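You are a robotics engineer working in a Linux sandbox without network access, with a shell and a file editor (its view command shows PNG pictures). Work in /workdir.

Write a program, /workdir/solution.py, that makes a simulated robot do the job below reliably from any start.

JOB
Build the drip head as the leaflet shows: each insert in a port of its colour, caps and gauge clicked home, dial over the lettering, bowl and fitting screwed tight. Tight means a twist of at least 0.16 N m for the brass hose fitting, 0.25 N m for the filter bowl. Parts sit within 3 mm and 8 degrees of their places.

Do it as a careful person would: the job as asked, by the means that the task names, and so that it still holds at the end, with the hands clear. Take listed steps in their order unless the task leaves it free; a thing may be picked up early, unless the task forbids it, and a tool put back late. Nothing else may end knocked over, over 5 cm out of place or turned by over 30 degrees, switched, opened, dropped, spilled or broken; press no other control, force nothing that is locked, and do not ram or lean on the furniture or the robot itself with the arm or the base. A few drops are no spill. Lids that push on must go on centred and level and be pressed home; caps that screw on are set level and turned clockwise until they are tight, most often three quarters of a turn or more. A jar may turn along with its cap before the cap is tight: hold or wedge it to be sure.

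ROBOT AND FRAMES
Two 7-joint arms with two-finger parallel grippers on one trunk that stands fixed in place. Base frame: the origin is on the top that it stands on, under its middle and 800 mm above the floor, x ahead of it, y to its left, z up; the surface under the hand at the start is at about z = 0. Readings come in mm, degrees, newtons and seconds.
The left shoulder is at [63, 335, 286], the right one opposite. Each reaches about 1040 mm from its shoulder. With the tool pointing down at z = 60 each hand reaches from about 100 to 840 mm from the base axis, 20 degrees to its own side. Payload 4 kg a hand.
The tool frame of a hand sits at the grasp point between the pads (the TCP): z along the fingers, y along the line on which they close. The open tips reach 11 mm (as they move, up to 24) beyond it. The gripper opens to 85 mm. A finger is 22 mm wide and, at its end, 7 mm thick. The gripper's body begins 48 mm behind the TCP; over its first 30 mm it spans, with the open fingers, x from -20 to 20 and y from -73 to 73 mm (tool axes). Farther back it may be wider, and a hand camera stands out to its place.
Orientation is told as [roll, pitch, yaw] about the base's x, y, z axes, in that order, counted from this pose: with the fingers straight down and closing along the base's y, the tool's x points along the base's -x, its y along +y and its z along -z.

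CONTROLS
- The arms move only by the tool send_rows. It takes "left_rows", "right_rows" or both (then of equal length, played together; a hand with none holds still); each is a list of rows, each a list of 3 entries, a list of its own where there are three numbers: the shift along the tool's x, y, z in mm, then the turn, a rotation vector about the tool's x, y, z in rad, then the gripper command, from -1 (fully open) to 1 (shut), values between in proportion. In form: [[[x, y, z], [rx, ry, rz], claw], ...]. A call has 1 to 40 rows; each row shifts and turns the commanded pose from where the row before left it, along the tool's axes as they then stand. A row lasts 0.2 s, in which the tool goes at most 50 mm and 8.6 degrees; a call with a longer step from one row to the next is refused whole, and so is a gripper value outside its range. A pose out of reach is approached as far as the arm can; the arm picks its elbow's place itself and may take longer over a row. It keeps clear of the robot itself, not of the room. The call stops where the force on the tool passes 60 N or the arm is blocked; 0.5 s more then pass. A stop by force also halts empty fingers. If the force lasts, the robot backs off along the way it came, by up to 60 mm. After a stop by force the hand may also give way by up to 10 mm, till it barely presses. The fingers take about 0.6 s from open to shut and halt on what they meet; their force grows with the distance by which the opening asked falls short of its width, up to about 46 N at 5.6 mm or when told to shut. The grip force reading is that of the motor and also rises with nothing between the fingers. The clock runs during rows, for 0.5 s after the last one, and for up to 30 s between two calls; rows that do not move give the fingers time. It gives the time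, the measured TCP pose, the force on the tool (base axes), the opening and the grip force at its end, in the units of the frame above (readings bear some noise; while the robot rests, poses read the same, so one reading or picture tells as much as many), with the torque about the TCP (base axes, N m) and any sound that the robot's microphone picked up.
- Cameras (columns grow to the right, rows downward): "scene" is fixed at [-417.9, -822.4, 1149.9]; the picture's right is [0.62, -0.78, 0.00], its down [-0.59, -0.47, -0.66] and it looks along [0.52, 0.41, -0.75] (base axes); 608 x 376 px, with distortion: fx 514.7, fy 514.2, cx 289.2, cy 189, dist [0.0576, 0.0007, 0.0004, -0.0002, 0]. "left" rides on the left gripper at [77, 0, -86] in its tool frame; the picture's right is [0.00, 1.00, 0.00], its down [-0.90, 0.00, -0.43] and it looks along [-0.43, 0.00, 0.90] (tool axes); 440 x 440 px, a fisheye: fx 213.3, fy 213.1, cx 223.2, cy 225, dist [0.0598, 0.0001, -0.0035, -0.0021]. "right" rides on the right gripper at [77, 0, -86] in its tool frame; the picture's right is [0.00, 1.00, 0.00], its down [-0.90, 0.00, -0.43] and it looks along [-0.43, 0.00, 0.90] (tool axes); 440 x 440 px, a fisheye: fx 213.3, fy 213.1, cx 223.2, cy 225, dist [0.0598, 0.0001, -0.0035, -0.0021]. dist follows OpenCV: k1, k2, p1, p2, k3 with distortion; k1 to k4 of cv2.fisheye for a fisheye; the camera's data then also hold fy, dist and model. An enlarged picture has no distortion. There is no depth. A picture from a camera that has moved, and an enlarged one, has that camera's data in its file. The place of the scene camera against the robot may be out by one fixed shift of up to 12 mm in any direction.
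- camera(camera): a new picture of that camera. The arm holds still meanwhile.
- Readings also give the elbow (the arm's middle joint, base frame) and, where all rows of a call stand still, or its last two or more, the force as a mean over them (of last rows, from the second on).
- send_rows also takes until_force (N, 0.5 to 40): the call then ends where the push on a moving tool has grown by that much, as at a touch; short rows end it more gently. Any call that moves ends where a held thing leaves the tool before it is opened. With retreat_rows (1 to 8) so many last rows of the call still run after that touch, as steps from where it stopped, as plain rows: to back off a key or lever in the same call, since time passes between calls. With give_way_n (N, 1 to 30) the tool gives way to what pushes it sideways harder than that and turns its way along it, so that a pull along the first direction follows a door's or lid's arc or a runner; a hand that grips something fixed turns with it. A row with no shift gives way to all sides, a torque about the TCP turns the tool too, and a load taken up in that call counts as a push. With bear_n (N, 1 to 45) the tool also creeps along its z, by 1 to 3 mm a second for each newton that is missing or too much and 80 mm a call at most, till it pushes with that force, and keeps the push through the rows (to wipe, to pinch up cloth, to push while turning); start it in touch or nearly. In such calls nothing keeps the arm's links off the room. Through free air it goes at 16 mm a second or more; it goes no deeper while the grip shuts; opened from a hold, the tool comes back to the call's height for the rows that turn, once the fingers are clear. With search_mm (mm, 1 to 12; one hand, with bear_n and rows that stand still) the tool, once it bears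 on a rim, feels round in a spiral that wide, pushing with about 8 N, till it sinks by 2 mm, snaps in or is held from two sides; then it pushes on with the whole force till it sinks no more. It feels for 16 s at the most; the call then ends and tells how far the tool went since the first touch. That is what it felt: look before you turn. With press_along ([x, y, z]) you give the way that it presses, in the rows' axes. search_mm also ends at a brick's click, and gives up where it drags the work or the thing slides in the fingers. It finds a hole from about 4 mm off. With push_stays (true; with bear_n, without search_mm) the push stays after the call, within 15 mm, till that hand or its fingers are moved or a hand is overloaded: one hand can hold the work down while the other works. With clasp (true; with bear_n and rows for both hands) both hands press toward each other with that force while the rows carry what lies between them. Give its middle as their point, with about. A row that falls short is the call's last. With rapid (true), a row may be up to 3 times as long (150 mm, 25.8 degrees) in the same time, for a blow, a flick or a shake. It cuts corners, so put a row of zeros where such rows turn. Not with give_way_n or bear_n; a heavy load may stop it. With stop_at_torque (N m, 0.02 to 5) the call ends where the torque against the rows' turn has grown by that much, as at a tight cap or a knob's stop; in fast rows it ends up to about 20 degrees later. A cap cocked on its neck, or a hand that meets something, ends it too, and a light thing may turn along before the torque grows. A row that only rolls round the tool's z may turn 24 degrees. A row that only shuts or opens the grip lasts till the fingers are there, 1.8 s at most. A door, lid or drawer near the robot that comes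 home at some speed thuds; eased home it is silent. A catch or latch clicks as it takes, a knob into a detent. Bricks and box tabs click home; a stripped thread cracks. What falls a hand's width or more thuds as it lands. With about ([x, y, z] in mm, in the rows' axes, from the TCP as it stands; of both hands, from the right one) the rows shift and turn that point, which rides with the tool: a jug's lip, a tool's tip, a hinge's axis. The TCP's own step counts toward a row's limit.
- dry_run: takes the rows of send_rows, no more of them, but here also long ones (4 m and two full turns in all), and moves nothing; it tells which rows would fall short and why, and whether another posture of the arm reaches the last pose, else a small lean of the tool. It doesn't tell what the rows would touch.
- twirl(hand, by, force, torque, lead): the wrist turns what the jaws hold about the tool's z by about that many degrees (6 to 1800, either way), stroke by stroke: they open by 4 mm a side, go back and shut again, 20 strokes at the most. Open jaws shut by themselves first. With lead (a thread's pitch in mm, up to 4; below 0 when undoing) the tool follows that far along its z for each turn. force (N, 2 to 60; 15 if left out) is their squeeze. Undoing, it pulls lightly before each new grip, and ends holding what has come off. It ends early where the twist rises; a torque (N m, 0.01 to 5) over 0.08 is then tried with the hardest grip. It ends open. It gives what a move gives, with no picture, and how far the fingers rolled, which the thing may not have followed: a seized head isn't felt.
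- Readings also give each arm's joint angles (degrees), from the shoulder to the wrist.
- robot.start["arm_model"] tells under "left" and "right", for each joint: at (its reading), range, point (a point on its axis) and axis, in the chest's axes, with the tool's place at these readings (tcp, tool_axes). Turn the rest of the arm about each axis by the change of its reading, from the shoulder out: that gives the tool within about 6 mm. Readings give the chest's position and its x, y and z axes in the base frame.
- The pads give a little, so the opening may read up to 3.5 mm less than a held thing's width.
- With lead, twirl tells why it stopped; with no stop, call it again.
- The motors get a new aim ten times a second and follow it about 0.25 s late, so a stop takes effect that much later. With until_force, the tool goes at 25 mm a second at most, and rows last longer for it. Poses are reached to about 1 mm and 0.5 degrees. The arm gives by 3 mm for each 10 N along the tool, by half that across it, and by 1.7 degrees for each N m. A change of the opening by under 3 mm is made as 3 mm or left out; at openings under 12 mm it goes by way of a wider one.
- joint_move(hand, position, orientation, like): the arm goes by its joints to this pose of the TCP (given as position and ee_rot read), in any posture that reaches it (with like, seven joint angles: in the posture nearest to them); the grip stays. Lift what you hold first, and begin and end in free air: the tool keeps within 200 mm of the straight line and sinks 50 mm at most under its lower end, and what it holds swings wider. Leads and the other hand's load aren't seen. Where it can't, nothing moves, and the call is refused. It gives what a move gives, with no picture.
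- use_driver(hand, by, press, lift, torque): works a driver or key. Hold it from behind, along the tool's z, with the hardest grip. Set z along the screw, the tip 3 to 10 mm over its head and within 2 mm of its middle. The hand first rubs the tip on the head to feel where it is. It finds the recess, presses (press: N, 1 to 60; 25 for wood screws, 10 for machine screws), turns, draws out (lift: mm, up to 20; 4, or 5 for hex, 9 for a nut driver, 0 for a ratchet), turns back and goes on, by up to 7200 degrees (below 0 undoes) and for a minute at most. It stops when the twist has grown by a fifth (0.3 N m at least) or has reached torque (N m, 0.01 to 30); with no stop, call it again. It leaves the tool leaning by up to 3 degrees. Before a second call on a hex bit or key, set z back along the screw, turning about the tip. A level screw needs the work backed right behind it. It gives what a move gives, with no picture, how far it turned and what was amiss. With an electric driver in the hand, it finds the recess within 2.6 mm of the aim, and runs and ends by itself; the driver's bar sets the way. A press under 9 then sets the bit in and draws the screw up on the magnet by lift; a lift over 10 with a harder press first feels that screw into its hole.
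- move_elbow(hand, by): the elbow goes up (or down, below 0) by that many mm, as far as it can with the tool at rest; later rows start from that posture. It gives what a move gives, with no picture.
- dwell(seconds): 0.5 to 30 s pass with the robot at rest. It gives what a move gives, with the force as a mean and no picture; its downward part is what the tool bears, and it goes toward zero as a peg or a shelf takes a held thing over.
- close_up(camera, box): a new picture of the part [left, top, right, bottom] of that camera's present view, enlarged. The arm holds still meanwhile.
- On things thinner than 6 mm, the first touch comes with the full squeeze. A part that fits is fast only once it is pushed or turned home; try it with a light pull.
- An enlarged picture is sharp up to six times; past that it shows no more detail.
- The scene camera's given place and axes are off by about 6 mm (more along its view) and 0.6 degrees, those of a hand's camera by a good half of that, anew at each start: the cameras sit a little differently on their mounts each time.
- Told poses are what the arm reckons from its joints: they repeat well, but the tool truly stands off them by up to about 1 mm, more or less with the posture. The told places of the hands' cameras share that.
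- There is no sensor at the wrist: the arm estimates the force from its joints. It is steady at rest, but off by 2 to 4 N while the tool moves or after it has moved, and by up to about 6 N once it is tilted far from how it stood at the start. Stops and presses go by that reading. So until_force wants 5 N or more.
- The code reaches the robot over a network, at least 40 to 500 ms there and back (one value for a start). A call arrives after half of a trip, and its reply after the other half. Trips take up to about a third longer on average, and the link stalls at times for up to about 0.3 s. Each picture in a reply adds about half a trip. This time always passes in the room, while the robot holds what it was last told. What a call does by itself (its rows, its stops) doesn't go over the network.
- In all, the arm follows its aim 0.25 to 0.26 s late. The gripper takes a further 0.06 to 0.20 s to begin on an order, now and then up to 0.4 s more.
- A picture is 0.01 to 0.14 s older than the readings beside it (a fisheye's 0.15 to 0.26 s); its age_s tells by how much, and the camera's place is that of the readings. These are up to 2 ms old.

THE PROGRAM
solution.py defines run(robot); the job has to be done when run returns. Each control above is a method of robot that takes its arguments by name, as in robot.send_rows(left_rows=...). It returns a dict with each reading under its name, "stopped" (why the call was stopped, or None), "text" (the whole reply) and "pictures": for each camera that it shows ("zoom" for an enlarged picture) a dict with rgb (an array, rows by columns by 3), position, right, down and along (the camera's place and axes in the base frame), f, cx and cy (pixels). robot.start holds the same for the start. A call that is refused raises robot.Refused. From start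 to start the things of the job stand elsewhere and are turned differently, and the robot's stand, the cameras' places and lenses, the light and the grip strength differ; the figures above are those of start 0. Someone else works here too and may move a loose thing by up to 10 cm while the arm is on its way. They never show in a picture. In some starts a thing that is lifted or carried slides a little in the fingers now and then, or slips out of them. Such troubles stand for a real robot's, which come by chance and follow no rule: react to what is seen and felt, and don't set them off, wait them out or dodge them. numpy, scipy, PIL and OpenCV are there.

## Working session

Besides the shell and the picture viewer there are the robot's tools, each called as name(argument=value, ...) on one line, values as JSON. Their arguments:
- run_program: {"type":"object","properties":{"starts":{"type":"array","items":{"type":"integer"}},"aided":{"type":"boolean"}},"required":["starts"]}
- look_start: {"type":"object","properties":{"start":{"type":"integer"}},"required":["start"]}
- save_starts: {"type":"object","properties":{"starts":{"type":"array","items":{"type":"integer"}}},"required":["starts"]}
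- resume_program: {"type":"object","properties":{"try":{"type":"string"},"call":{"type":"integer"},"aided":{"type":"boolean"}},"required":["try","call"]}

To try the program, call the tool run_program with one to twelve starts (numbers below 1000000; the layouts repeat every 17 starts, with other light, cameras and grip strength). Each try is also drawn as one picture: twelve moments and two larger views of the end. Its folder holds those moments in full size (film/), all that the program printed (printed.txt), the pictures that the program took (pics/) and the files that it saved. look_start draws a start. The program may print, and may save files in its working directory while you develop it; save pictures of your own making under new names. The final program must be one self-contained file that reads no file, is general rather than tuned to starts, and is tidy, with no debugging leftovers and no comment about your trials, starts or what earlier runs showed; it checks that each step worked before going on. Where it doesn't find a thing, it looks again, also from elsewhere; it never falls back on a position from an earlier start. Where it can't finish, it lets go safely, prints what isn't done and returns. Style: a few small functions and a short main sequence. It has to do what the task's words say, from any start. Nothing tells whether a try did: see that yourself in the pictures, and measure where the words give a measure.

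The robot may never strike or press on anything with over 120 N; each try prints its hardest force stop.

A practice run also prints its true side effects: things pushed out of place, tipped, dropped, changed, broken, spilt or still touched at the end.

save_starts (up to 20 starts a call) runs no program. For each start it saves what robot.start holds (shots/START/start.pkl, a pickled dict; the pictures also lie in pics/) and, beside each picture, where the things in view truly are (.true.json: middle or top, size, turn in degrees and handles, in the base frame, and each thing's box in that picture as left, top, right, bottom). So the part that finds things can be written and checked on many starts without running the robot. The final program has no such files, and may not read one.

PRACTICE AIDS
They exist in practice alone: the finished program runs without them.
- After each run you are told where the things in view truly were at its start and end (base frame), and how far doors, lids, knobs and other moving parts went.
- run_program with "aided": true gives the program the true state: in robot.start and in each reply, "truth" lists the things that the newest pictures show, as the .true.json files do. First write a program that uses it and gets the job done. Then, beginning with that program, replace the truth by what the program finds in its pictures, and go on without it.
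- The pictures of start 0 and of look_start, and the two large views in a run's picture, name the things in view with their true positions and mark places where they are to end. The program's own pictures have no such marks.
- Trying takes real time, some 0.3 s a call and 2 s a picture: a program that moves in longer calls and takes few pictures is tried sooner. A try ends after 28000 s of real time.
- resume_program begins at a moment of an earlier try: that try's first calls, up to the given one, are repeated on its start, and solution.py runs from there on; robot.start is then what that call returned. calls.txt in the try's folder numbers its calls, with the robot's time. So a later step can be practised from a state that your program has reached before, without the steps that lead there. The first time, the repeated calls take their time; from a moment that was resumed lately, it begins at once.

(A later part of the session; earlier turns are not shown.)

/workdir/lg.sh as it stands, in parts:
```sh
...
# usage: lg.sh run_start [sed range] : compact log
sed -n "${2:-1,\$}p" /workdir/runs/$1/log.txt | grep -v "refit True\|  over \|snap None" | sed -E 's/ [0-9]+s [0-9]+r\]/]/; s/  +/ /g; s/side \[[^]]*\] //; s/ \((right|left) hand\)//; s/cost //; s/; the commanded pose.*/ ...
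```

View /workdir/v/a.png

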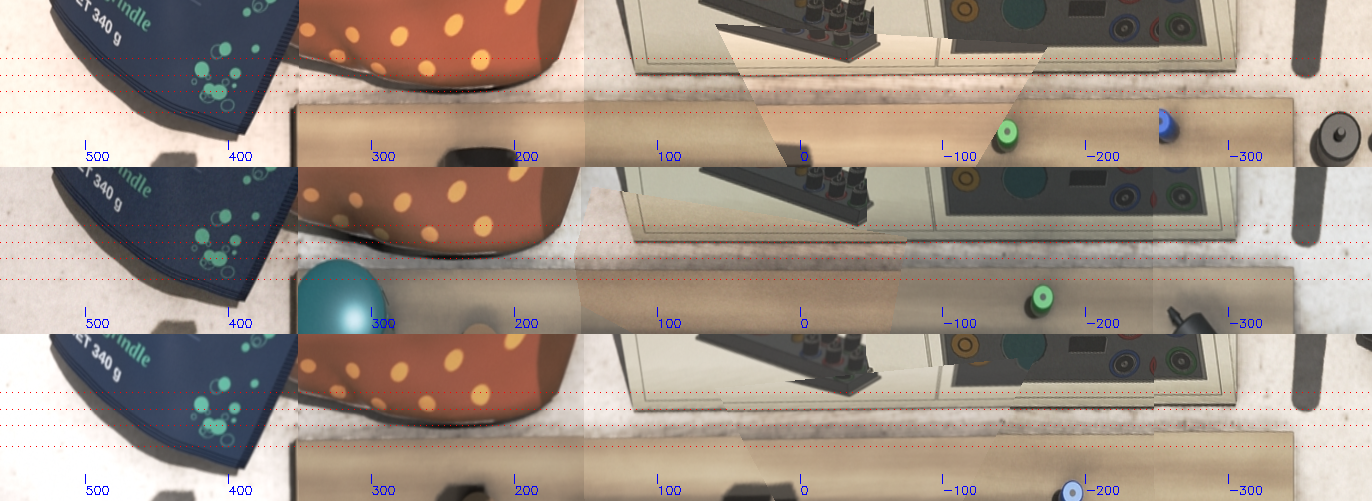

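```bash
cd /workdir && c() { grep -a -B$3 -A$4 -m1 "$2" runs/038_start$1/log.txt | sed -E 's/ [0-9]+s [0-9]+r\]/]/; s/  +/ /g; s/side \[[^]]*\] //; s/ \((right|left) hand\)//; s/cost //; s/; the commanded pose.*//; s/\[ /[/g' | cut -c1-125; echo; }; c 3 "bowl does not go" 38 0 | awk 'NR<9||NR>30'; c 9 "gauge does not go" 38 9 | awk 'NR<12||NR>35' ; c 7 "arm was blocked" 5 2; c 12 "cap is not to be seen" 6 4;  c 15 "cap is not to be seen" 6 4; c 16 "screen is not to be seen" 5 4
```

```text
[322] inspect True n1 0.79 moved 2.1 #23
[324] feel False went 45.5/45 F [1.1 -0.6 0.7]
[329] held 0.68 slid [0.4 -0.4 4.2] rot [0. 0.3 -0. ] op 53.2 #24
[329] refit True [46. 60.] by [4.4 -0.4] at [297.9 -82.7] yaw -0.21 #25
[331] feel True went 45.6/66 F [0.5 -1.9 -0.6]
[333] held 0.70 slid [-0.3 0.3 -0.4] rot [-0.2 -0.3 0. ] op 53.2 #26
[333] refit True [56. 59.] by [-0.3 -0.2] at [297.6 -82.9] yaw -0.09 #27
[337] feel True went 47.1/66 F [0.9 -0.4 -0.7]
[375] refit True [84. 84.] by [-0.7 -0.2] at [293.4 -83.6] yaw 1.89 #43
[379] feel True went 48.8/66 F [0.2 -1.2 0.6]
[381] held 0.70 slid [0. 0. -0.2] rot [-0. -0. -0.] op 53.2 #44
[381] refit True [81. 79.] by [-0.3 0.1] at [293.1 -83.4] yaw 2.02 #45
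[384] feel True went 47.2/66 F [1.5 -0.3 -1.3]
[386] held 0.72 slid [0.2 0.2 0.2] rot [-0. -0.1 0. ] op 53.2 #46
[386] refit True [80. 80.] by [0.1 -0.1] at [293.2 -83.5] yaw 2.04 #47
[389] feel True went 50.1/66 F [1. -3.1 0.8]
[390] >>> Trying again: the bowl does not go into its seat.

[1245] inspect True n2 0.64 moved 2.7 #151
[1249] feel False went 43.8/45 F [-0.9 -0.1 -0.3]
[1255] held 0.57 slid [0. 0.1 -0.2] rot [0.1 0. -0.1] op 44.1 #152
[1255] refit True [81. 81.] by [0.4 0.6] at [296.2 41.1] yaw 1.14 #153
[1258] feel True went 5.4/24 F [-1.4 1.2 2.2]
[1260] held 0.56 slid [0.1 0. 0.2] rot [0. 0.1 -0. ] op 44.1 #154
[1260] refit True [82. 82.] by [-0. 0.1] at [296.2 41.1] yaw 1.28 #155
[1262] feel True went 5.6/24 F [-1.4 -0.1 1.8]
[1264] held 0.65 slid [-2.3 0.2 2.3] rot [-0.1 -0.3 0. ] op 44.1 #156
[1264] refit True [83. 82.] by [0.2 -0.2] at [296.4 40.9] yaw 1.36 #157
[1266] feel True went 7.0/24 F [-0.5 1.3 2.8]
[1314] held 0.63 slid [-0.1 0.1 0.4] rot [-0.1 0.1 -0. ] op 44.1 #174
[1314] refit True [78. 79.] by [0.3 0.3] at [296.4 41.2] yaw 1.40 #175
[1316] feel True went 6.7/24 F [-1.7 1.7 2.1]
[1317] >>> Trying again: the gauge does not go into its seat.
[1322] feel True went 29.2/66 F [-1.4 -1. -0.9]
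[1339] refit True [85. 91. 86. 82. 85. 91. 86. 83.] by [-0.2 -0.9] at [296.2 40.3] yaw 0.45 #176
[1339] seated False 4 [15.] #177
[1352] found gauge [228.5 279.3 23. ] _ 0.50 
[1356] gauge [228.5 279.3 23. ] seat left 8.2 (#0, dry 0) t60uy76 > t30dy-180 w44 r7
[1357] inspect True n1 0.62 moved 3.1 #182
[1359] feel False went 46.2/45 F [-2.3 0.9 -0.5]
[1365] held 0.69 slid [-2.1 -0. 1.2] rot [-0. 0.6 -0. ] op 44.1 #183
[1365] refit True [84. 84.] by [0.3 0.6] at [296.5 41. ] yaw 0.87 #184

[797] cap [241.8 -264.8 26.9] stand right 9.9 (#0, dry 0) t30dy-173 > t60uy-15 w28 r7
[806] inspect False n3 0.68 moved 1.3 err [0.7 0.1 -0.1] tilt 90 #89 #90
[810] cap [241.7 -263.7 26.9] stand right 9.9 (#0, dry 0) t30dy-173 > t60uy-15 w28 r7
[811] inspect True n4 0.70 moved 0.2 err [0.7 0. -0.2] tilt 90 #91
[813] feel False went 45.1/45 F [-0.9 -1.9 1.3]
[817] ! None stopped in row 19: the arm was blocked (upper arm on something outside)
[817] >>> Trying again: the right arm was stopped: stopped in row 19: the arm was blocked (upper arm on something outside)
[822] feel True went 31.3/70 F [-2.7 -1.5 2.6]

[1072] feel False went 46.3/45 F [-3.1 -3.9 2.1]
[1077] held 0.65 slid [0.6 -0. 0.2] rot [0. 0.7 -0. ] op 27.2 err [-0.2 -0.4 0.8] tilt 1 #160
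[1077] refit True [65. 65.] by [0.8 0.2] at [273.2 -307.2] yaw 0.76 #161
[1081] ! snap stopped in row 10: the force on the tool changed by as much as was asked
[1081] feel True went 31.5/36 F [-3.5 -4.5 -0.4]
[1084] seated False 1 [33.] err [0.2 -0.3 0.7] tilt 0 #162
[1084] >>> Trying again: the cap is not to be seen in its seat.
[1096] refit True [72. 70. 71. 73. 72. 70. 71. 73.] by [-0.4 -0.2] at [272.8 -307.4] yaw 0.78 #163
[1096] seated True 4 [76.] err [-0.2 -0.4 0.7] tilt 0 #164
[1101] refit True [79. 80.] by [-0.5 0.2] at [272.3 -307.2] yaw 0.53 #165
[1101] over cap left t0y-89 dry 0

[665] feel True went 18.4/36 F [2. -0.3 1.7]
[667] held 0.67 slid [-0.1 0.1 -0.1] rot [-0.1 -0.3 0. ] op 27.2 err [-0.5 0.4 -0.6] tilt 1 #86
[667] refit True [54. 54.] by [0.1 -0.1] at [272.3 -359. ] yaw -1.10 #87
[671] ! snap stopped in row 11: the force on the tool changed by as much as was asked
[671] feel True went 32.3/36 F [2.2 -1. -2.2]
[674] seated False 1 [30.] err [-1.7 -1. 0.5] tilt 0 #88
[674] >>> Trying again: the cap is not to be seen in its seat.
[688] refit True [72. 73. 73. 70. 72. 73. 74. 70.] by [1.1 1. ] at [273.4 -358. ] yaw -1.59 #89
[688] seated True 4 [65.] err [-0.6 0. 0.5] tilt 0 #90
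[691] refit True [79. 79.] by [0.1 -0.1] at [286. -351.3] yaw -1.53 #91
[691] over cap right t8uy28 dry 0

[640] outlet [109.9 -255.1 80.9] [30. 0.]
[644] held 0.01 slid [-0.6 -0. -0.9] rot [0. -1. 0.] op 26.3 err [-0.9 -17.5 -6. ] tilt 124 #59
[644] refit True [76. 76.] by [0. -0.5] at [297.9 -283.7] yaw -0.29 #60
[648] feel False went 26.0/26 F [-0.5 0.7 -2.5]
[651] seated False 1 [25.] err [-5.1 -39.7 15.6] tilt 164 #61
[651] >>> Trying again: the screen is not to be seen in its seat.
[667] refit True [78. 73. 71. 74. 78. 73. 71. 74.] by [0. 0.4] at [297.9 -283.3] yaw -0.37 #62
[667] seated False 4 [-1.] err [-5.1 -39.3 15.5] tilt 164 #63
[681] found screen [305. -238. 74.] | 0.70 err [2. 6. -3.] tilt 164
[683] screen [305. -238. 74.] seat left 1.7 (#0, dry 0) t10uy105 > t10uy90 w26.9 r7
```

```bash
cd /workdir; ls; wc -l src/*.py; cat build.sh mk.sh lg.sh; cat src/10_base.py src/20_outline.py
```

```text
__pycache__
build.sh
calib.pkl
cloud.pkl
d1.py
d2.py
d3.py
d4.py
d5.py
d6.py
d7.py
d8.py
d9.py
ed.py
exp
found0.pkl
found1.pkl
found10.pkl
found2.pkl
found3.pkl
found4.pkl
found5.pkl
found6.pkl
found7.pkl
found8.pkl
found9.pkl
g0.py
g1.pkl
g1.py
g2.pkl
g2.py
g3.pkl
g3.py
g4.pkl
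g4.py
g5.py
g6.py
geo_files.json
geofit.py
lay.py
lg.sh
lib0.py
mk.sh
montage.py
o0.txt
o1.txt
offl.py
p.out
pics
runs
sh.py
shots
solution.py
src
src_029
start0
t1.py
t10.py
t11.py
t12.py
t13.py
t14.py
t15.py
t16.py
t2.py
t3.py
t4.py
t5.py
t6.py
t7.py
t8.py
t9.py
tools.py
v
zv.py
   92 src/10_base.py
   65 src/20_outline.py
  264 src/30_arm.py
  159 src/40_sight.py
  103 src/50_world.py
  226 src/55_find.py
  188 src/60_bench.py
  187 src/65_plan.py
  349 src/70_work.py
   32 src/80_main.py
 1665 total
#!/bin/bash
# usage: build.sh main.py  (concatenates the numbered sources and the given main)
cd /workdir; cat src/[1-8]*.py "$@" > solution.py; python3 -m py_compile solution.py
#!/bin/bash
# usage: mk.sh [state.pkl|-] [steps]   (development build with tracing)
cd /workdir; R=None; [ -n "$1" ] && [ "$1" != - ] && R="'/workdir/$1'"
echo "RESUME=$R; ONLY=[$2]; DROP=${DROP:-0}; SEED=${SEED:-0}" > /tmp/cfg.py; ./build.sh /tmp/cfg.py exp/dbg.py
#!/bin/bash
# usage: lg.sh run_start [sed range] : compact log
sed -n "${2:-1,\$}p" /workdir/runs/$1/log.txt | grep -v "refit True\|  over \|snap None" | sed -E 's/ [0-9]+s [0-9]+r\]/]/; s/  +/ /g; s/side \[[^]]*\] //; s/ \((right|left) hand\)//; s/cost //; s/; the commanded pose.*//; s/\[ /[/g' | cut -c1-${3:-170}
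"""Builds the drip head of the leaflet with two arms and their hand cameras.

Lengths are in mm and angles in degrees. A pose is a 4x4 matrix in the base frame. A part's
own frame has its origin in the middle of its foot and z along its axis.
"""
import contextlib
import functools
import itertools

import cv2
import numpy as np
from scipy import ndimage, optimize
from scipy.spatial.transform import Rotation

X, Y, Z = np.eye(3)


class Trouble(Exception):
    """A step did not work out."""


# ---------------------------------------------------------------- geometry

def unit(v):
    return v / np.maximum(np.linalg.norm(v, axis=-1, keepdims=True), 1e-9)


def pose(place=(0, 0, 0), axes=np.eye(3)):
    T = np.eye(4)
    T[:3, :3], T[:3, 3] = axes, place
    return T


def turn(axis, degrees=1.0):
    return pose(axes=Rotation.from_rotvec(np.multiply(axis, degrees), degrees=True).as_matrix())


def rotvec(T):
    return Rotation.from_matrix(T[:3, :3]).as_rotvec(degrees=True)


def raised(T, height):
    return pose(height * Z) @ T


def carry(T, points):
    """Points moved by one pose, or by each of a stack of poses."""
    return np.asarray(points, float) @ np.swapaxes(T[..., :3, :3], -1, -2) + T[..., None, :3, 3]


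def angle(a, b):
    return np.degrees(np.arccos(np.clip(np.sum(unit(a) * unit(b), axis=-1), -1, 1)))


def swing(a, b):
    """The shortest turn that takes direction a to direction b."""
    return turn(unit(np.cross(a, b)), angle(a, b))


def rod(start, end, radius):
    """A solid cylinder: its pose, half length and radius."""
    start, end = np.array(start, float), np.array(end, float)
    way = end - start
    return (pose((start + end) / 2) @ swing(Z, way if way[2] >= 0 else -way),
            np.array([radius, np.linalg.norm(way) / 2]))


def box(low, high):
    """A solid box: its pose and half sizes."""
    return pose(np.add(low, high) / 2), np.subtract(high, low) / 2


def placed(T, solids):
    return [(T @ frame, half) for frame, half in solids]


def distance(points, solids):
    """The signed distance from each point to the nearest of the solids."""
    flat = points.reshape(-1, 3).T
    nearest = np.full(flat.shape[1], 1e3)
    for frame, half in solids:
        local = frame[:3, :3].T @ flat - (frame[:3, 3] @ frame[:3, :3])[:, None]
        if len(half) == 2:
            local = np.array([np.sqrt(local[0] ** 2 + local[1] ** 2), local[2]])
        over = np.abs(local) - half[:, None]
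        gaps = np.sqrt((np.maximum(over, 0) ** 2).sum(0)) + np.minimum(over.max(0), 0)
        nearest = np.minimum(nearest, gaps)
    return nearest.reshape(points.shape[:-1])


def nearby(solids, points, margin):
    return [solid for solid in solids if distance(points, [solid]).min() < margin]


# ---------------------------------------------------------------- shapes and their outlines

def turned(profile, rings=(), frame=np.eye(4)):
    """A turned piece: its pose, its profile of (radius, z) from the foot up, and further rings."""
    return frame, profile, rings


def circle(radius, z, spacing):
    a = np.linspace(0, 2 * np.pi, max(int(2 * np.pi * radius / spacing), 4), endpoint=False)
    out = np.stack([np.cos(a), np.sin(a), 0 * a], -1)
    return np.array([radius * out + z * Z, np.cross(Z, out)])


def contour(profile, rings, eye, spacing):
    """Points and tangents on a turned piece's silhouette, sharp creases and further rings."""
    closed = np.array([(0, profile[0][1]), *profile, (0, profile[-1][1])])
    faces = unit(np.diff(closed, axis=0))[:, ::-1] * (1, -1)
    lines = [circle(r, z, spacing) for r, z in rings]
    for (r, z), below, above in zip(profile, faces, faces[1:]):
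        ring = circle(r, z, spacing)
        sight = np.stack([ring[0, :, :2] @ eye[:2] / r - r, eye[2] - ring[0, :, 2]], -1)
        fronts = (sight @ below > 0).astype(int) + (sight @ above > 0)
        lines.append(ring[:, (fronts == 1) | (fronts == 2) & (r > 9 and below @ above < 0.5)])
    for (r0, z0), (r1, z1) in zip(profile, profile[1:]):
        length = np.hypot(r1 - r0, z1 - z0)
        if z1 > z0 and length > 4:
            lean = (r0 + (r1 - r0) / (z1 - z0) * (eye[2] - z0)) / max(np.hypot(*eye[:2]), 1e-6)
            t = np.linspace(0.1, 0.9, int(length / spacing) + 2)[:, None]
            for side in (-1, 1) if abs(lean) < 1 else ():
                a = np.arctan2(eye[1], eye[0]) + side * np.arccos(lean)
                out = np.array([np.cos(a), np.sin(a), 0])
                start, end = r0 * out + z0 * Z, r1 * out + z1 * Z
                lines.append([start + t * (end - start), unit(end - start) + 0 * t])
    return np.concatenate(lines, axis=1)


def hidden(points, eye, solids, steps=np.geomspace(1, 300, 40)):
    """For each point, whether one of the solids lies between it and the eye."""
    way = eye - points
    steps = np.minimum(np.array(steps)[:, None], np.linalg.norm(way, axis=-1) - 30)
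    rays = points + steps[..., None] * unit(way)
    if len(solids) > 8 and len(points):
        solids = nearby(solids, rays.mean(1), np.linalg.norm(points - points.mean(0), axis=1).max())
    return distance(rays, solids).min(0) < -0.2


class Shape:
    """A thing made of turned pieces."""

    def __init__(self, *pieces):
        self.pieces = pieces
        self.solids = [(frame @ pose((z0 + z1) / 2 * Z), np.array([min(r0, r1), (z1 - z0) / 2]))
                       for frame, profile, _ in pieces
                       for (r0, z0), (r1, z1) in zip(profile, profile[1:]) if z1 > z0]

    def outline(self, eye, spacing):
        """The points and tangents of the edges that an eye sees; all in the shape's own frame."""
        lines = []
        for frame, profile, rings in self.pieces:
            points, tangents = contour(profile, rings, carry(np.linalg.inv(frame), [eye])[0], spacing)
            lines.append([carry(frame, points), tangents @ frame[:3, :3].T])
        lines = np.concatenate(lines, axis=1)
        return lines[:, ~hidden(lines[0], eye, self.solids, (1, 2, 4, 8, 14, 22, 32, 45))]
```

```bash
cd /workdir; cat src/30_arm.py src/40_sight.py
```

```text
# ---------------------------------------------------------------- the robot

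DOWN = turn(Y, 180)
SHOULDERS = {"left": np.array([60., 330., 286.]), "right": np.array([60., -330., 286.])}
UPPER_ARM, FOREARM, WRIST_TO_TCP = 421, 314, 310
EASY_POSTURE = [-60, 13, 0, 85, 0, 82, -30]
FULL_OPENING = 85.0
TRUNK = [rod((0, 0, 0), (0, 0, 100), 49), box((-85, -35, 85), (70, 35, 115)),
         rod((-10, 0, 100), (-190, 0, 800), 32)]
TRUNK += [rod(s * (1, 1, 0), s + (0, 0, 50), 49) for s in SHOULDERS.values()]
TRUNK += [rod(s - (0, 0, 60), s + (0, 0, 50), 66) for s in SHOULDERS.values()]


def tip_reach(opening):
    """How far the finger tips stand out beyond the TCP."""
    return np.sqrt(57.15 ** 2 - (opening / 2 - 5.5) ** 2) - 33.15


def lattice(xs, ys, zs):
    return np.array(list(itertools.product(xs, ys, zs)), float)


def finger_points(opening):
    """Points on the two fingers, in the tool's frame."""
    inner, tip = opening / 2, tip_reach(opening)
    one = np.vstack([lattice(np.linspace(-11, 11, 5), (inner, inner + 7), [tip]),
                     lattice((-11, 0, 11), (inner, inner + 7), tip - np.array([9, 18, 28, 37])),
                     lattice((-8, 8), [inner + 13], tip - np.array([7, 17, 27, 37]))])
    return np.vstack([one, one * (1, -1, 1)])


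def finger_solids(opening):
    """The fingers, their links and the palm as boxes that hide what is behind them."""
    inner, tip = opening / 2, tip_reach(opening)
    one = [box((-11.5, inner - 0.3, tip - 38), (11.5, inner + 8, tip + 0.5)),
           box((-9, inner, tip - 38), (9, inner + 14, tip - 5)),
           box((-18, inner - 2, tip - 100), (18, inner + 33, tip - 37))]
    return one + placed(turn(Z, 180), one) + [box((-21, -42, -100), (21, 42, -47))]


def body_points(opening):
    """Points on the rest of the hand, its camera and the wrist, in the tool's frame."""
    inner, tip = opening / 2, tip_reach(opening)
    knuckle, hinge = np.array([inner + 32, tip - 45]), np.array([62 + inner / 4, tip - 95])
    link = [(x, side * y, z) for y, z in np.linspace(knuckle, hinge, 5)
            for x in (-17, 0, 17) for side in (-1, 1)]
    ring = np.radians(np.arange(0, 360, 30))
    wrist = [(r * np.cos(a), r * np.sin(a), -z) for a in ring
             for r, z in ((38, 100), (38, 130), (39, 165), (39, 200), (42, 240), (55, 280), (58, 325))]
    return np.vstack([link, wrist,
                      lattice((-14, 14), (-inner - 16, -inner, inner, inner + 16), [tip - 42]),
                      lattice((-20, 20), (-28, -10, 10, 28), (-48, -65, -82)),
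                      lattice([63], (-13, 0, 13), [-93]), lattice([85], (-13, 0, 13), [-83]),
                      lattice([98], (-13, 0, 13), [-106]),
                      lattice((-54, -32), (-16, 0, 16), (-83, -119)),
                      lattice((50, 77), (-45, -22, 0, 22, 45), (-130, -168))])


def clearance(tools, points, solids):
    """For each tool pose, the least gap between points on the hand and the solids."""
    points = carry(tools, points)
    return distance(points, nearby(solids, points.reshape(-1, 3)[::13], 50)).min(-1)


def strain(side, tools):
    """For each tool pose, how near the arm comes to its limits: 0 at ease, 1 at a limit."""
    shoulder, along = SHOULDERS[side], tools[..., :3, 2]
    wrist = tools[..., :3, 3] - WRIST_TO_TCP * along
    span = np.linalg.norm(wrist - shoulder, axis=-1, keepdims=True)
    out = (wrist - shoulder) / span
    middle = (span ** 2 + UPPER_ARM ** 2 - FOREARM ** 2) / (2 * span)
    rise = np.sqrt(np.maximum(UPPER_ARM ** 2 - middle ** 2, 0))
    elbow = shoulder + middle * out + rise * unit(Z - out * out[..., 2:])
    behind = (shoulder[0] - wrist[..., 0]) / 60 - 0.5
    roll = angle(tools[..., :3, 1], np.cross(out, Z))
    return np.max([(300 - span[..., 0]) / 50, (span[..., 0] - 660) / 66, behind, (roll - 145) / 30,
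                   (angle(wrist - elbow, along) - 85) / 27, 0 * behind], axis=0)


def tilt_and_yaw(tool):
    tilt = swing(-Z, tool[:3, 2])
    return rotvec(tilt), rotvec(tilt.T @ pose(axes=tool[:3, :3]) @ DOWN)[2]


def tool_pose(place, yaw=0.0, tilt=(0, 0, 0)):
    return pose(place) @ turn(tilt) @ turn(Z, yaw) @ DOWN


def camera_pose(picture):
    u, _, v = np.linalg.svd(np.column_stack([picture[axis] for axis in ("right", "down", "along")]))
    return pose(picture["position"], u @ v)


class Hand:
    """One arm: its commanded pose, its last readings and its camera's correction."""

    def __init__(self, robot, side):
        self.robot, self.side = robot, side
        self.asked = FULL_OPENING
        self.mount = np.eye(4)
        self.load = np.zeros((0, 3))
        self.failures = []
        self.bearing = self.clicked = False
        self.aim = np.eye(4)
        self.note(robot.start)
        self.lens = robot.start["pictures"][side]
        self.eye = np.linalg.inv(self.pose) @ camera_pose(self.lens)

    def note(self, reply, touching=False):
        """Takes in a reply; the aim follows the arm where the two have parted."""
        self.reply = reply
        self.clicked |= "snap" in reply.get("heard", "")
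        angles = Rotation.from_euler("xyz", self.read("ee_rot"), degrees=True)
        self.pose = pose(self.read("position"), angles.as_matrix()) @ DOWN
        off = np.linalg.inv(self.aim) @ self.pose
        parted = np.linalg.norm(off[:3, 3]) > 2.0 or np.linalg.norm(rotvec(off)) > 1.2
        if reply["stopped"] or (parted and not touching):
            self.aim = self.pose
        return reply

    def read(self, name):
        return np.array(self.reply[f"{self.side}_{name}"], float)

    def rows(self, path, step, step_turn=8.0):
        rows, now = [], self.aim
        for goal in path:
            leg = np.linalg.inv(now) @ goal
            spin = rotvec(leg)
            count = int(max(np.linalg.norm(leg[:3, 3]) / step, np.linalg.norm(spin) / step_turn)) + 1
            for k in range(count):
                shift = turn(spin, k / count)[:3, :3].T @ leg[:3, 3] / count
                rows.append([shift.tolist(), np.radians(spin / count).tolist(),
                             1 - 2 * self.asked / FULL_OPENING])
            now = goal
        return rows

    def send(self, path, step=40.0, touching=False, **options):
        """Moves through the poses; tells why the move stopped early, if it did."""
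        rows, self.aim = self.rows(path, step), path[-1]
        for first in range(0, len(rows), 40):
            reply = self.robot.send_rows(**{f"{self.side}_rows": rows[first:first + 40]}, **options)
            if reply["stopped"]:
                break
        return self.note(reply, touching)["stopped"]

    def move(self, *path, step=40.0):
        """Moves through free air."""
        stopped = self.send(path + path[-1:], step)
        if stopped and "left the tool" in stopped and not len(self.load):
            stopped = self.send(path + path[-1:], step)
        if stopped:
            raise Trouble(f"the {self.side} arm was stopped: {stopped}")

    def settle(self, goal):
        """Moves to a pose and makes up for what the arm lags behind its aim."""
        self.move(goal, step=15)
        for _ in range(2):
            miss = goal[:3, 3] - self.pose[:3, 3]
            if np.linalg.norm(miss[:2]) > 0.4:
                self.move(pose(miss) @ self.aim)

    def feel(self, shift, force=7):
        """Moves slowly until it touches something; tells whether it did."""
        stopped = self.send([pose(shift) @ self.aim] * 2, step=4, until_force=force)
        if stopped and "left the tool" in stopped and len(self.load):
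            raise Trouble(f"the part slipped out of the {self.side} hand")
        return bool(stopped)

    def grip(self, opening):
        self.asked = float(np.clip(opening, 0, FULL_OPENING))
        self.send([self.aim], touching=True)
        return self.read("opening")

    def reaches(self, path):
        rows = self.rows(path, 4000, 170)
        return "fall short" not in self.robot.dry_run(**{f"{self.side}_rows": rows})["text"]

    def look(self, points):
        """An enlarged picture that takes in the points."""
        local = carry(np.linalg.inv(self.pose @ self.eye @ self.mount), points)
        bent = np.radians(angle(local, Z))[:, None]
        bent *= 1 + self.lens["dist"][0] * bent ** 2
        pixels = self.lens["f"] * bent * unit(local[:, :2]) + (self.lens["cx"], self.lens["cy"])
        size = len(self.lens["rgb"])
        half = np.clip(np.ptp(pixels, axis=0).max() / 2, size / 12, size / 3)
        middle = np.clip((pixels.min(0) + pixels.max(0)) / 2, half, size - half)
        corners = np.concatenate([middle - half, middle + half]).round().astype(int)
        reply = self.robot.close_up(camera=self.side, box=corners.tolist())
        return View(reply["pictures"]["zoom"], self)

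    @property
    def twisted(self):
        """Whether the arm has drifted into a posture that leaves its joints little room."""
        return (abs(self.read("joint angles")[[0, 2, 4]]) > (135, 95, 125)).any()

    def unwind(self, place, yaw):
        """Goes by the joints to a pose in free air, in the arm's easy posture."""
        for _ in range(6):
            with contextlib.suppress(self.robot.Refused):
                self.note(self.robot.joint_move(hand=self.side, position=place, orientation=[0, 0, yaw], like=EASY_POSTURE))
                self.aim = self.pose
                return

    def solids(self):
        """The arm as an obstacle to the other one."""
        tip, elbow = self.pose[:3, 3], self.read("elbow")
        wrist = tip - WRIST_TO_TCP * self.pose[:3, 2]
        return [rod(SHOULDERS[self.side], elbow, 55), rod(elbow, wrist, 55), rod(wrist, tip, 90)]

    def crossings(self, start, goal, height, bulge):
        """Ways from one pose to another at a height, round the shoulder; the least wound one first."""
        shoulder = SHOULDERS[self.side]
        ends = np.array([start[:3, 3], goal[:3, 3]]) - shoulder
        radius, bearing = np.hypot(*ends.T[:2]), np.degrees(np.arctan2(ends[:, 1], ends[:, 0]))
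        (tilt0, yaw0), (tilt1, yaw1) = tilt_and_yaw(start), tilt_and_yaw(goal)
        sense = 1 if self.side == "left" else -1
        wound = sense * self.read("joint angles")[[4, 6]].sum() + bearing[1] - bearing[0]
        spin = (yaw1 - yaw0 + 180) % 360 - 180
        for spin in sorted((spin, spin - 360, spin + 360), key=lambda s: abs(wound - s))[:2]:
            path = []
            for t in np.linspace(0, 1, 9):
                place = (1 - t) * ends[0] + t * ends[1] + bulge * np.sin(np.pi * t) * X
                place[:2] *= max(1, min(*radius, 260) / np.hypot(*place[:2]))
                place += shoulder
                place[2] = max(place[2], height)
                path.append(tool_pose(place, yaw0 + t * spin, (1 - t) * tilt0 + t * tilt1))
            yield [start, *path, goal]

    def gaps(self, path, solids):
        """For each leg of a path, the gaps between the hand, with its load, and the solids."""
        tools = np.array([pose((1 - t) * a[:3, 3] + t * b[:3, 3], b[:3, :3])
                          for a, b in zip(path, path[1:]) for t in (0.25, 0.5, 0.75, 1)])
        points = np.vstack([finger_points(self.asked)[::4], body_points(self.asked), self.load])
        return clearance(tools, points, solids).reshape(-1, 4)

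    def outlet(self, tool, solids):
        """The tool pose or, where something overhangs it, one beside it from which the hand can rise."""
        least, rise = min(self.gaps([tool, tool], solids).min(), 4) - 1, max(290 - tool[2, 3], 0)
        shifts = patch(120, 30)
        asides = np.array([pose(shift) @ tool for shift in shifts])
        costs = np.linalg.norm(shifts, axis=1) * (1 + 2 * strain(self.side, asides) ** 4)
        for aside in asides[np.argsort(costs)]:
            if self.gaps([tool, *(raised(aside, h) for h in (0, rise / 2, rise))], solids).min() > least:
                return aside
        return tool

    def travel(self, goal, solids, then=()):
        """Goes over the obstacles to a pose from which those in `then` are in reach; tells whether it got there."""
        first, last = self.outlet(self.aim, solids), self.outlet(goal, solids)
        start = min(self.gaps([first, first], solids).min(), 2) - 2
        heights = sorted({max(min(self.aim[2, 3], goal[2, 3]), height) for height in (0, 150, 200, 260, 340)})
        for (least, most), height, bulge in itertools.product(((12, np.inf), (5, 12)), heights, (0, 70)):
            for path in self.crossings(first, last, height, bulge):
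                up, *across, down, aside = self.gaps(path + [goal], solids).min(1)
                if (up > start and least < min(across) <= most and min(down, aside) > 0
                        and self.reaches([*path, goal, *then])):
                    self.move(*path, goal)
                    return np.allclose(self.aim, goal, atol=(0.04, 0.04, 0.04, 5))
        return False

    def wariness(self, tools):
        """For each tool pose, how much it is like those in which the hand has had trouble."""
        alike = np.linalg.norm(tools[:, None] - np.reshape(self.failures, (-1, 4, 4)), axis=2) < (0.6, 0.6, 0.4, 40)
        return (alike[..., 3] + 2 * alike.all(-1)).sum(1)


# ---------------------------------------------------------------- seeing

GREY, BLACK = "grey", "black"


def sample(image, pixels):
    count = pixels.size // 2
    rows = np.resize(np.float32(pixels), (count // 256 + 1, 256, 2))
    values = cv2.remap(image, rows, None, cv2.INTER_LINEAR, borderMode=cv2.BORDER_REPLICATE)
    return np.float32(values).reshape(rows.size // 2, -1)[:count].reshape(*pixels.shape[:-1], -1)


class View:
    """An enlarged picture of a hand's camera."""

    def __init__(self, picture, hand):
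        self.hand, self.told = hand, camera_pose(picture)
        self.focal, self.centre = picture["f"], np.array([picture["cx"], picture["cy"]])
        self.size = np.array(picture["rgb"].shape[1::-1])
        self.soft = cv2.GaussianBlur(np.uint8(picture["rgb"]), (0, 0), 1.5)
        self.light = ndimage.maximum_filter(self.soft.max(-1), int(45 * self.scale(self.target(20)))).clip(1)
        self.tone = np.sqrt(np.float32(picture["rgb"]) + 4)
        self.fingers = placed(hand.pose, finger_solids(hand.read("opening")))

    @property
    def camera(self):
        return self.told @ self.hand.mount

    def rays(self, vectors):
        lens = np.array([[self.focal, 0, self.centre[0]], [0, self.focal, self.centre[1]], Z])
        return vectors @ (self.camera[:3, :3] @ lens.T)

    def pixels(self, points):
        rays = self.rays(points - self.camera[:3, 3])
        return rays[..., :2] / np.maximum(rays[..., 2:], 1)

    def shows(self, points, margin=0):
        pixels = self.pixels(points)
        return ((pixels > margin) & (pixels < self.size - 1 - margin)).all(-1)

    def target(self, height):
        """The point at that height in the middle of the picture."""
        ray = self.camera[:3, :3] @ [*((self.size / 2 - self.centre) / self.focal), 1]
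        return self.camera[:3, 3] + ray * (height - self.camera[2, 3]) / ray[2]

    def scale(self, point):
        """Pixels to the millimetre at that point."""
        return self.focal / max((point - self.camera[:3, 3]) @ self.camera[:3, 2], 1)

    @functools.lru_cache(32)
    def field(self, blur):
        """The direction of the edges as a doubled angle; its length is 1 on a clear edge."""
        tone = cv2.GaussianBlur(self.tone, (0, 0), blur)
        dx, dy = (cv2.Sobel(tone, -1, *order, ksize=1, scale=blur / 2) for order in ((1, 0), (0, 1)))
        xx, xy, yy = (np.einsum("ijk,ijk->ij", a, b) for a, b in ((dx, dx), (dx, dy), (dy, dy)))
        energy = np.maximum(xx + yy, 0.35 * cv2.GaussianBlur(xx + yy, (0, 0), 1.5 * blur)) + 0.01
        return np.dstack([(xx - yy) / energy, 2 * xy / energy])

    def tint(self, points, colour):
        """How like a colour the picture is at the points, from 0 to 1."""
        pixels = self.pixels(points)
        rgb = sample(self.soft, pixels)
        saturation = np.ptp(rgb, axis=-1) / (rgb.max(-1) + 12)
        if colour in (GREY, BLACK):
            dark = np.clip((0.9 - rgb.max(-1) / sample(self.light, pixels)[..., 0]) / 0.2, 0, 1)
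            return np.clip((0.3 - saturation) / 0.12, 0, 1) * (dark if colour == BLACK else 1)
        hue = cv2.cvtColor(rgb.reshape(1, -1, 3), cv2.COLOR_RGB2HSV)[0, :, 0].reshape(saturation.shape)
        off = np.abs((hue - colour[0] + 180) % 360 - 180)
        return np.clip((26 - off) / 12, 0, 1) * np.clip(2 * saturation / colour[1] - 1, 0, 1)

    def stripes(self, arcs):
        """How finely striped the picture is along some arcs that run side by side."""
        tone = sample(self.tone, self.pixels(arcs)).mean((0, 2))
        return np.abs(tone - ndimage.median_filter(tone, 9)).mean()

    def trace(self, shape, T, spacing, screens=None):
        """A shape's outline in this view: points in space and their normals in the picture."""
        inverse = np.linalg.inv(T)
        points, tangents = shape.outline(carry(inverse, [self.camera[:3, 3]])[0], spacing)
        points, tangents = carry(T, points), tangents @ T[:3, :3].T
        if screens is not None:
            seen = self.shows(points, 3) & ~hidden(points, self.camera[:3, 3], self.fingers + screens)
            points, tangents = points[seen], tangents[seen]
        along = unit(self.pixels(points + 0.1 * tangents) - self.pixels(points))
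        return points, along[:, ::-1] * (1, -1)

    def agreement(self, points, normals, blur, shifts=np.zeros((1, 3))):
        """How well edges in the picture follow an outline under each of the shifts."""
        if len(points) < 10:
            return np.zeros(len(shifts))
        nx, ny = normals.T
        doubled = np.stack([nx * nx - ny * ny, 2 * nx * ny], -1)
        doubled = np.float32(doubled - doubled.mean(0)).ravel()
        u, v, w = (np.float32(self.rays(points - self.camera[:3, 3])).T[:, None]
                   + np.float32(self.rays(shifts)).T[..., None])
        field = self.field(max(1, round(2 * blur * self.scale(points[0])) / 2))
        found = cv2.remap(field, u / w, v / w, cv2.INTER_LINEAR)
        return found.reshape(len(shifts), -1) @ doubled / max(doubled @ doubled, 0.7 * len(points))

    def edges(self, pixels, normals, reach):
        """How far along its normal each pixel is from the likeliest edge, and how sure that is."""
        steps = np.arange(-reach - 1.5, reach + 1.6, 0.5)
        tone = sample(cv2.GaussianBlur(self.tone, (0, 0), 1.0),
                      pixels[:, None] + steps[:, None] * normals[:, None])
        slope = np.linalg.norm(tone[:, 2:] - tone[:, :-2], axis=-1)
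        before, here, after, steps = slope[:, :-2], slope[:, 1:-1], slope[:, 2:], steps[2:-2]
        peaks = here * (here >= np.maximum(before, after))
        best = np.arange(len(pixels)), (np.sqrt(peaks) * np.exp(-(steps / reach) ** 2)).argmax(1)
        bend = np.maximum(2 * here[best] - before[best] - after[best], 1e-6)
        offsets = steps[best[1]] + 0.25 * np.clip((after[best] - before[best]) / bend, -1, 1)
        return offsets, np.clip((peaks[best] - 0.05) / 0.2, 0, 1)


def nudge(frame, change):
    """A small shift and turn, told in the axes of `frame`."""
    return frame @ pose(change[:3]) @ turn(change[3:]) @ np.linalg.inv(frame)


def refine(shape, T, views, frame, spread, screens=(), reaches=(3, 2, 1.2, 0.8, 0.6)):
    """Fits a pose to the edges; `spread` is how far it may shift and turn in `frame`."""
    change, prior = np.zeros(6), 1 / np.square(spread)
    for reach in reaches:
        now = nudge(frame, change)
        slopes, gaps, weights = [np.zeros((0, 6))], [[]], [[]]
        for view in views:
            points, normals = view.trace(shape, now @ T, 1.5, list(screens))
            if len(points) > 5:
                pixels, scale = view.pixels(points), view.scale(points[0])
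                offsets, sure = view.edges(pixels, normals, max(reach * scale, 2))
                steps = np.array([nudge(frame, change + 0.01 * e) for e in np.eye(6)])
                moved = view.pixels(carry(steps @ np.linalg.inv(now), points)) - pixels
                slopes.append((moved * normals).sum(-1).T / 0.01 / scale)
                gaps.append(offsets / scale)
                weights.append(sure * min(scale / 3, 1) ** 2)
        slopes, gaps, weights = map(np.concatenate, (slopes, gaps, weights))
        step = np.zeros(6)
        for _ in range(6):
            trust = 4 * weights / (1 + ((gaps - slopes @ step) / (0.35 * reach)) ** 2)
            step = np.linalg.solve(slopes.T * trust @ slopes + np.diag(prior),
                                   slopes.T @ (trust * gaps) - prior * change)
        change += step
    return nudge(frame, change) @ T


def match(shape, T, view, screens=()):
    """How well a view bears out a pose: near 1 at best, near 0 if there is nothing."""
    return view.agreement(*view.trace(shape, T, 1.5, list(screens)), 0.4)[0]


def sweep(shape, T, shifts, view, blur, screens=None):
    """The agreement of a view with a pose under each of many small shifts."""
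    return view.agreement(*view.trace(shape, T, 2.5 * blur, screens), blur, shifts)


def patch(reach, step):
    line = np.arange(-reach, reach + step / 2, step)
    return lattice(line, line, [0])
```

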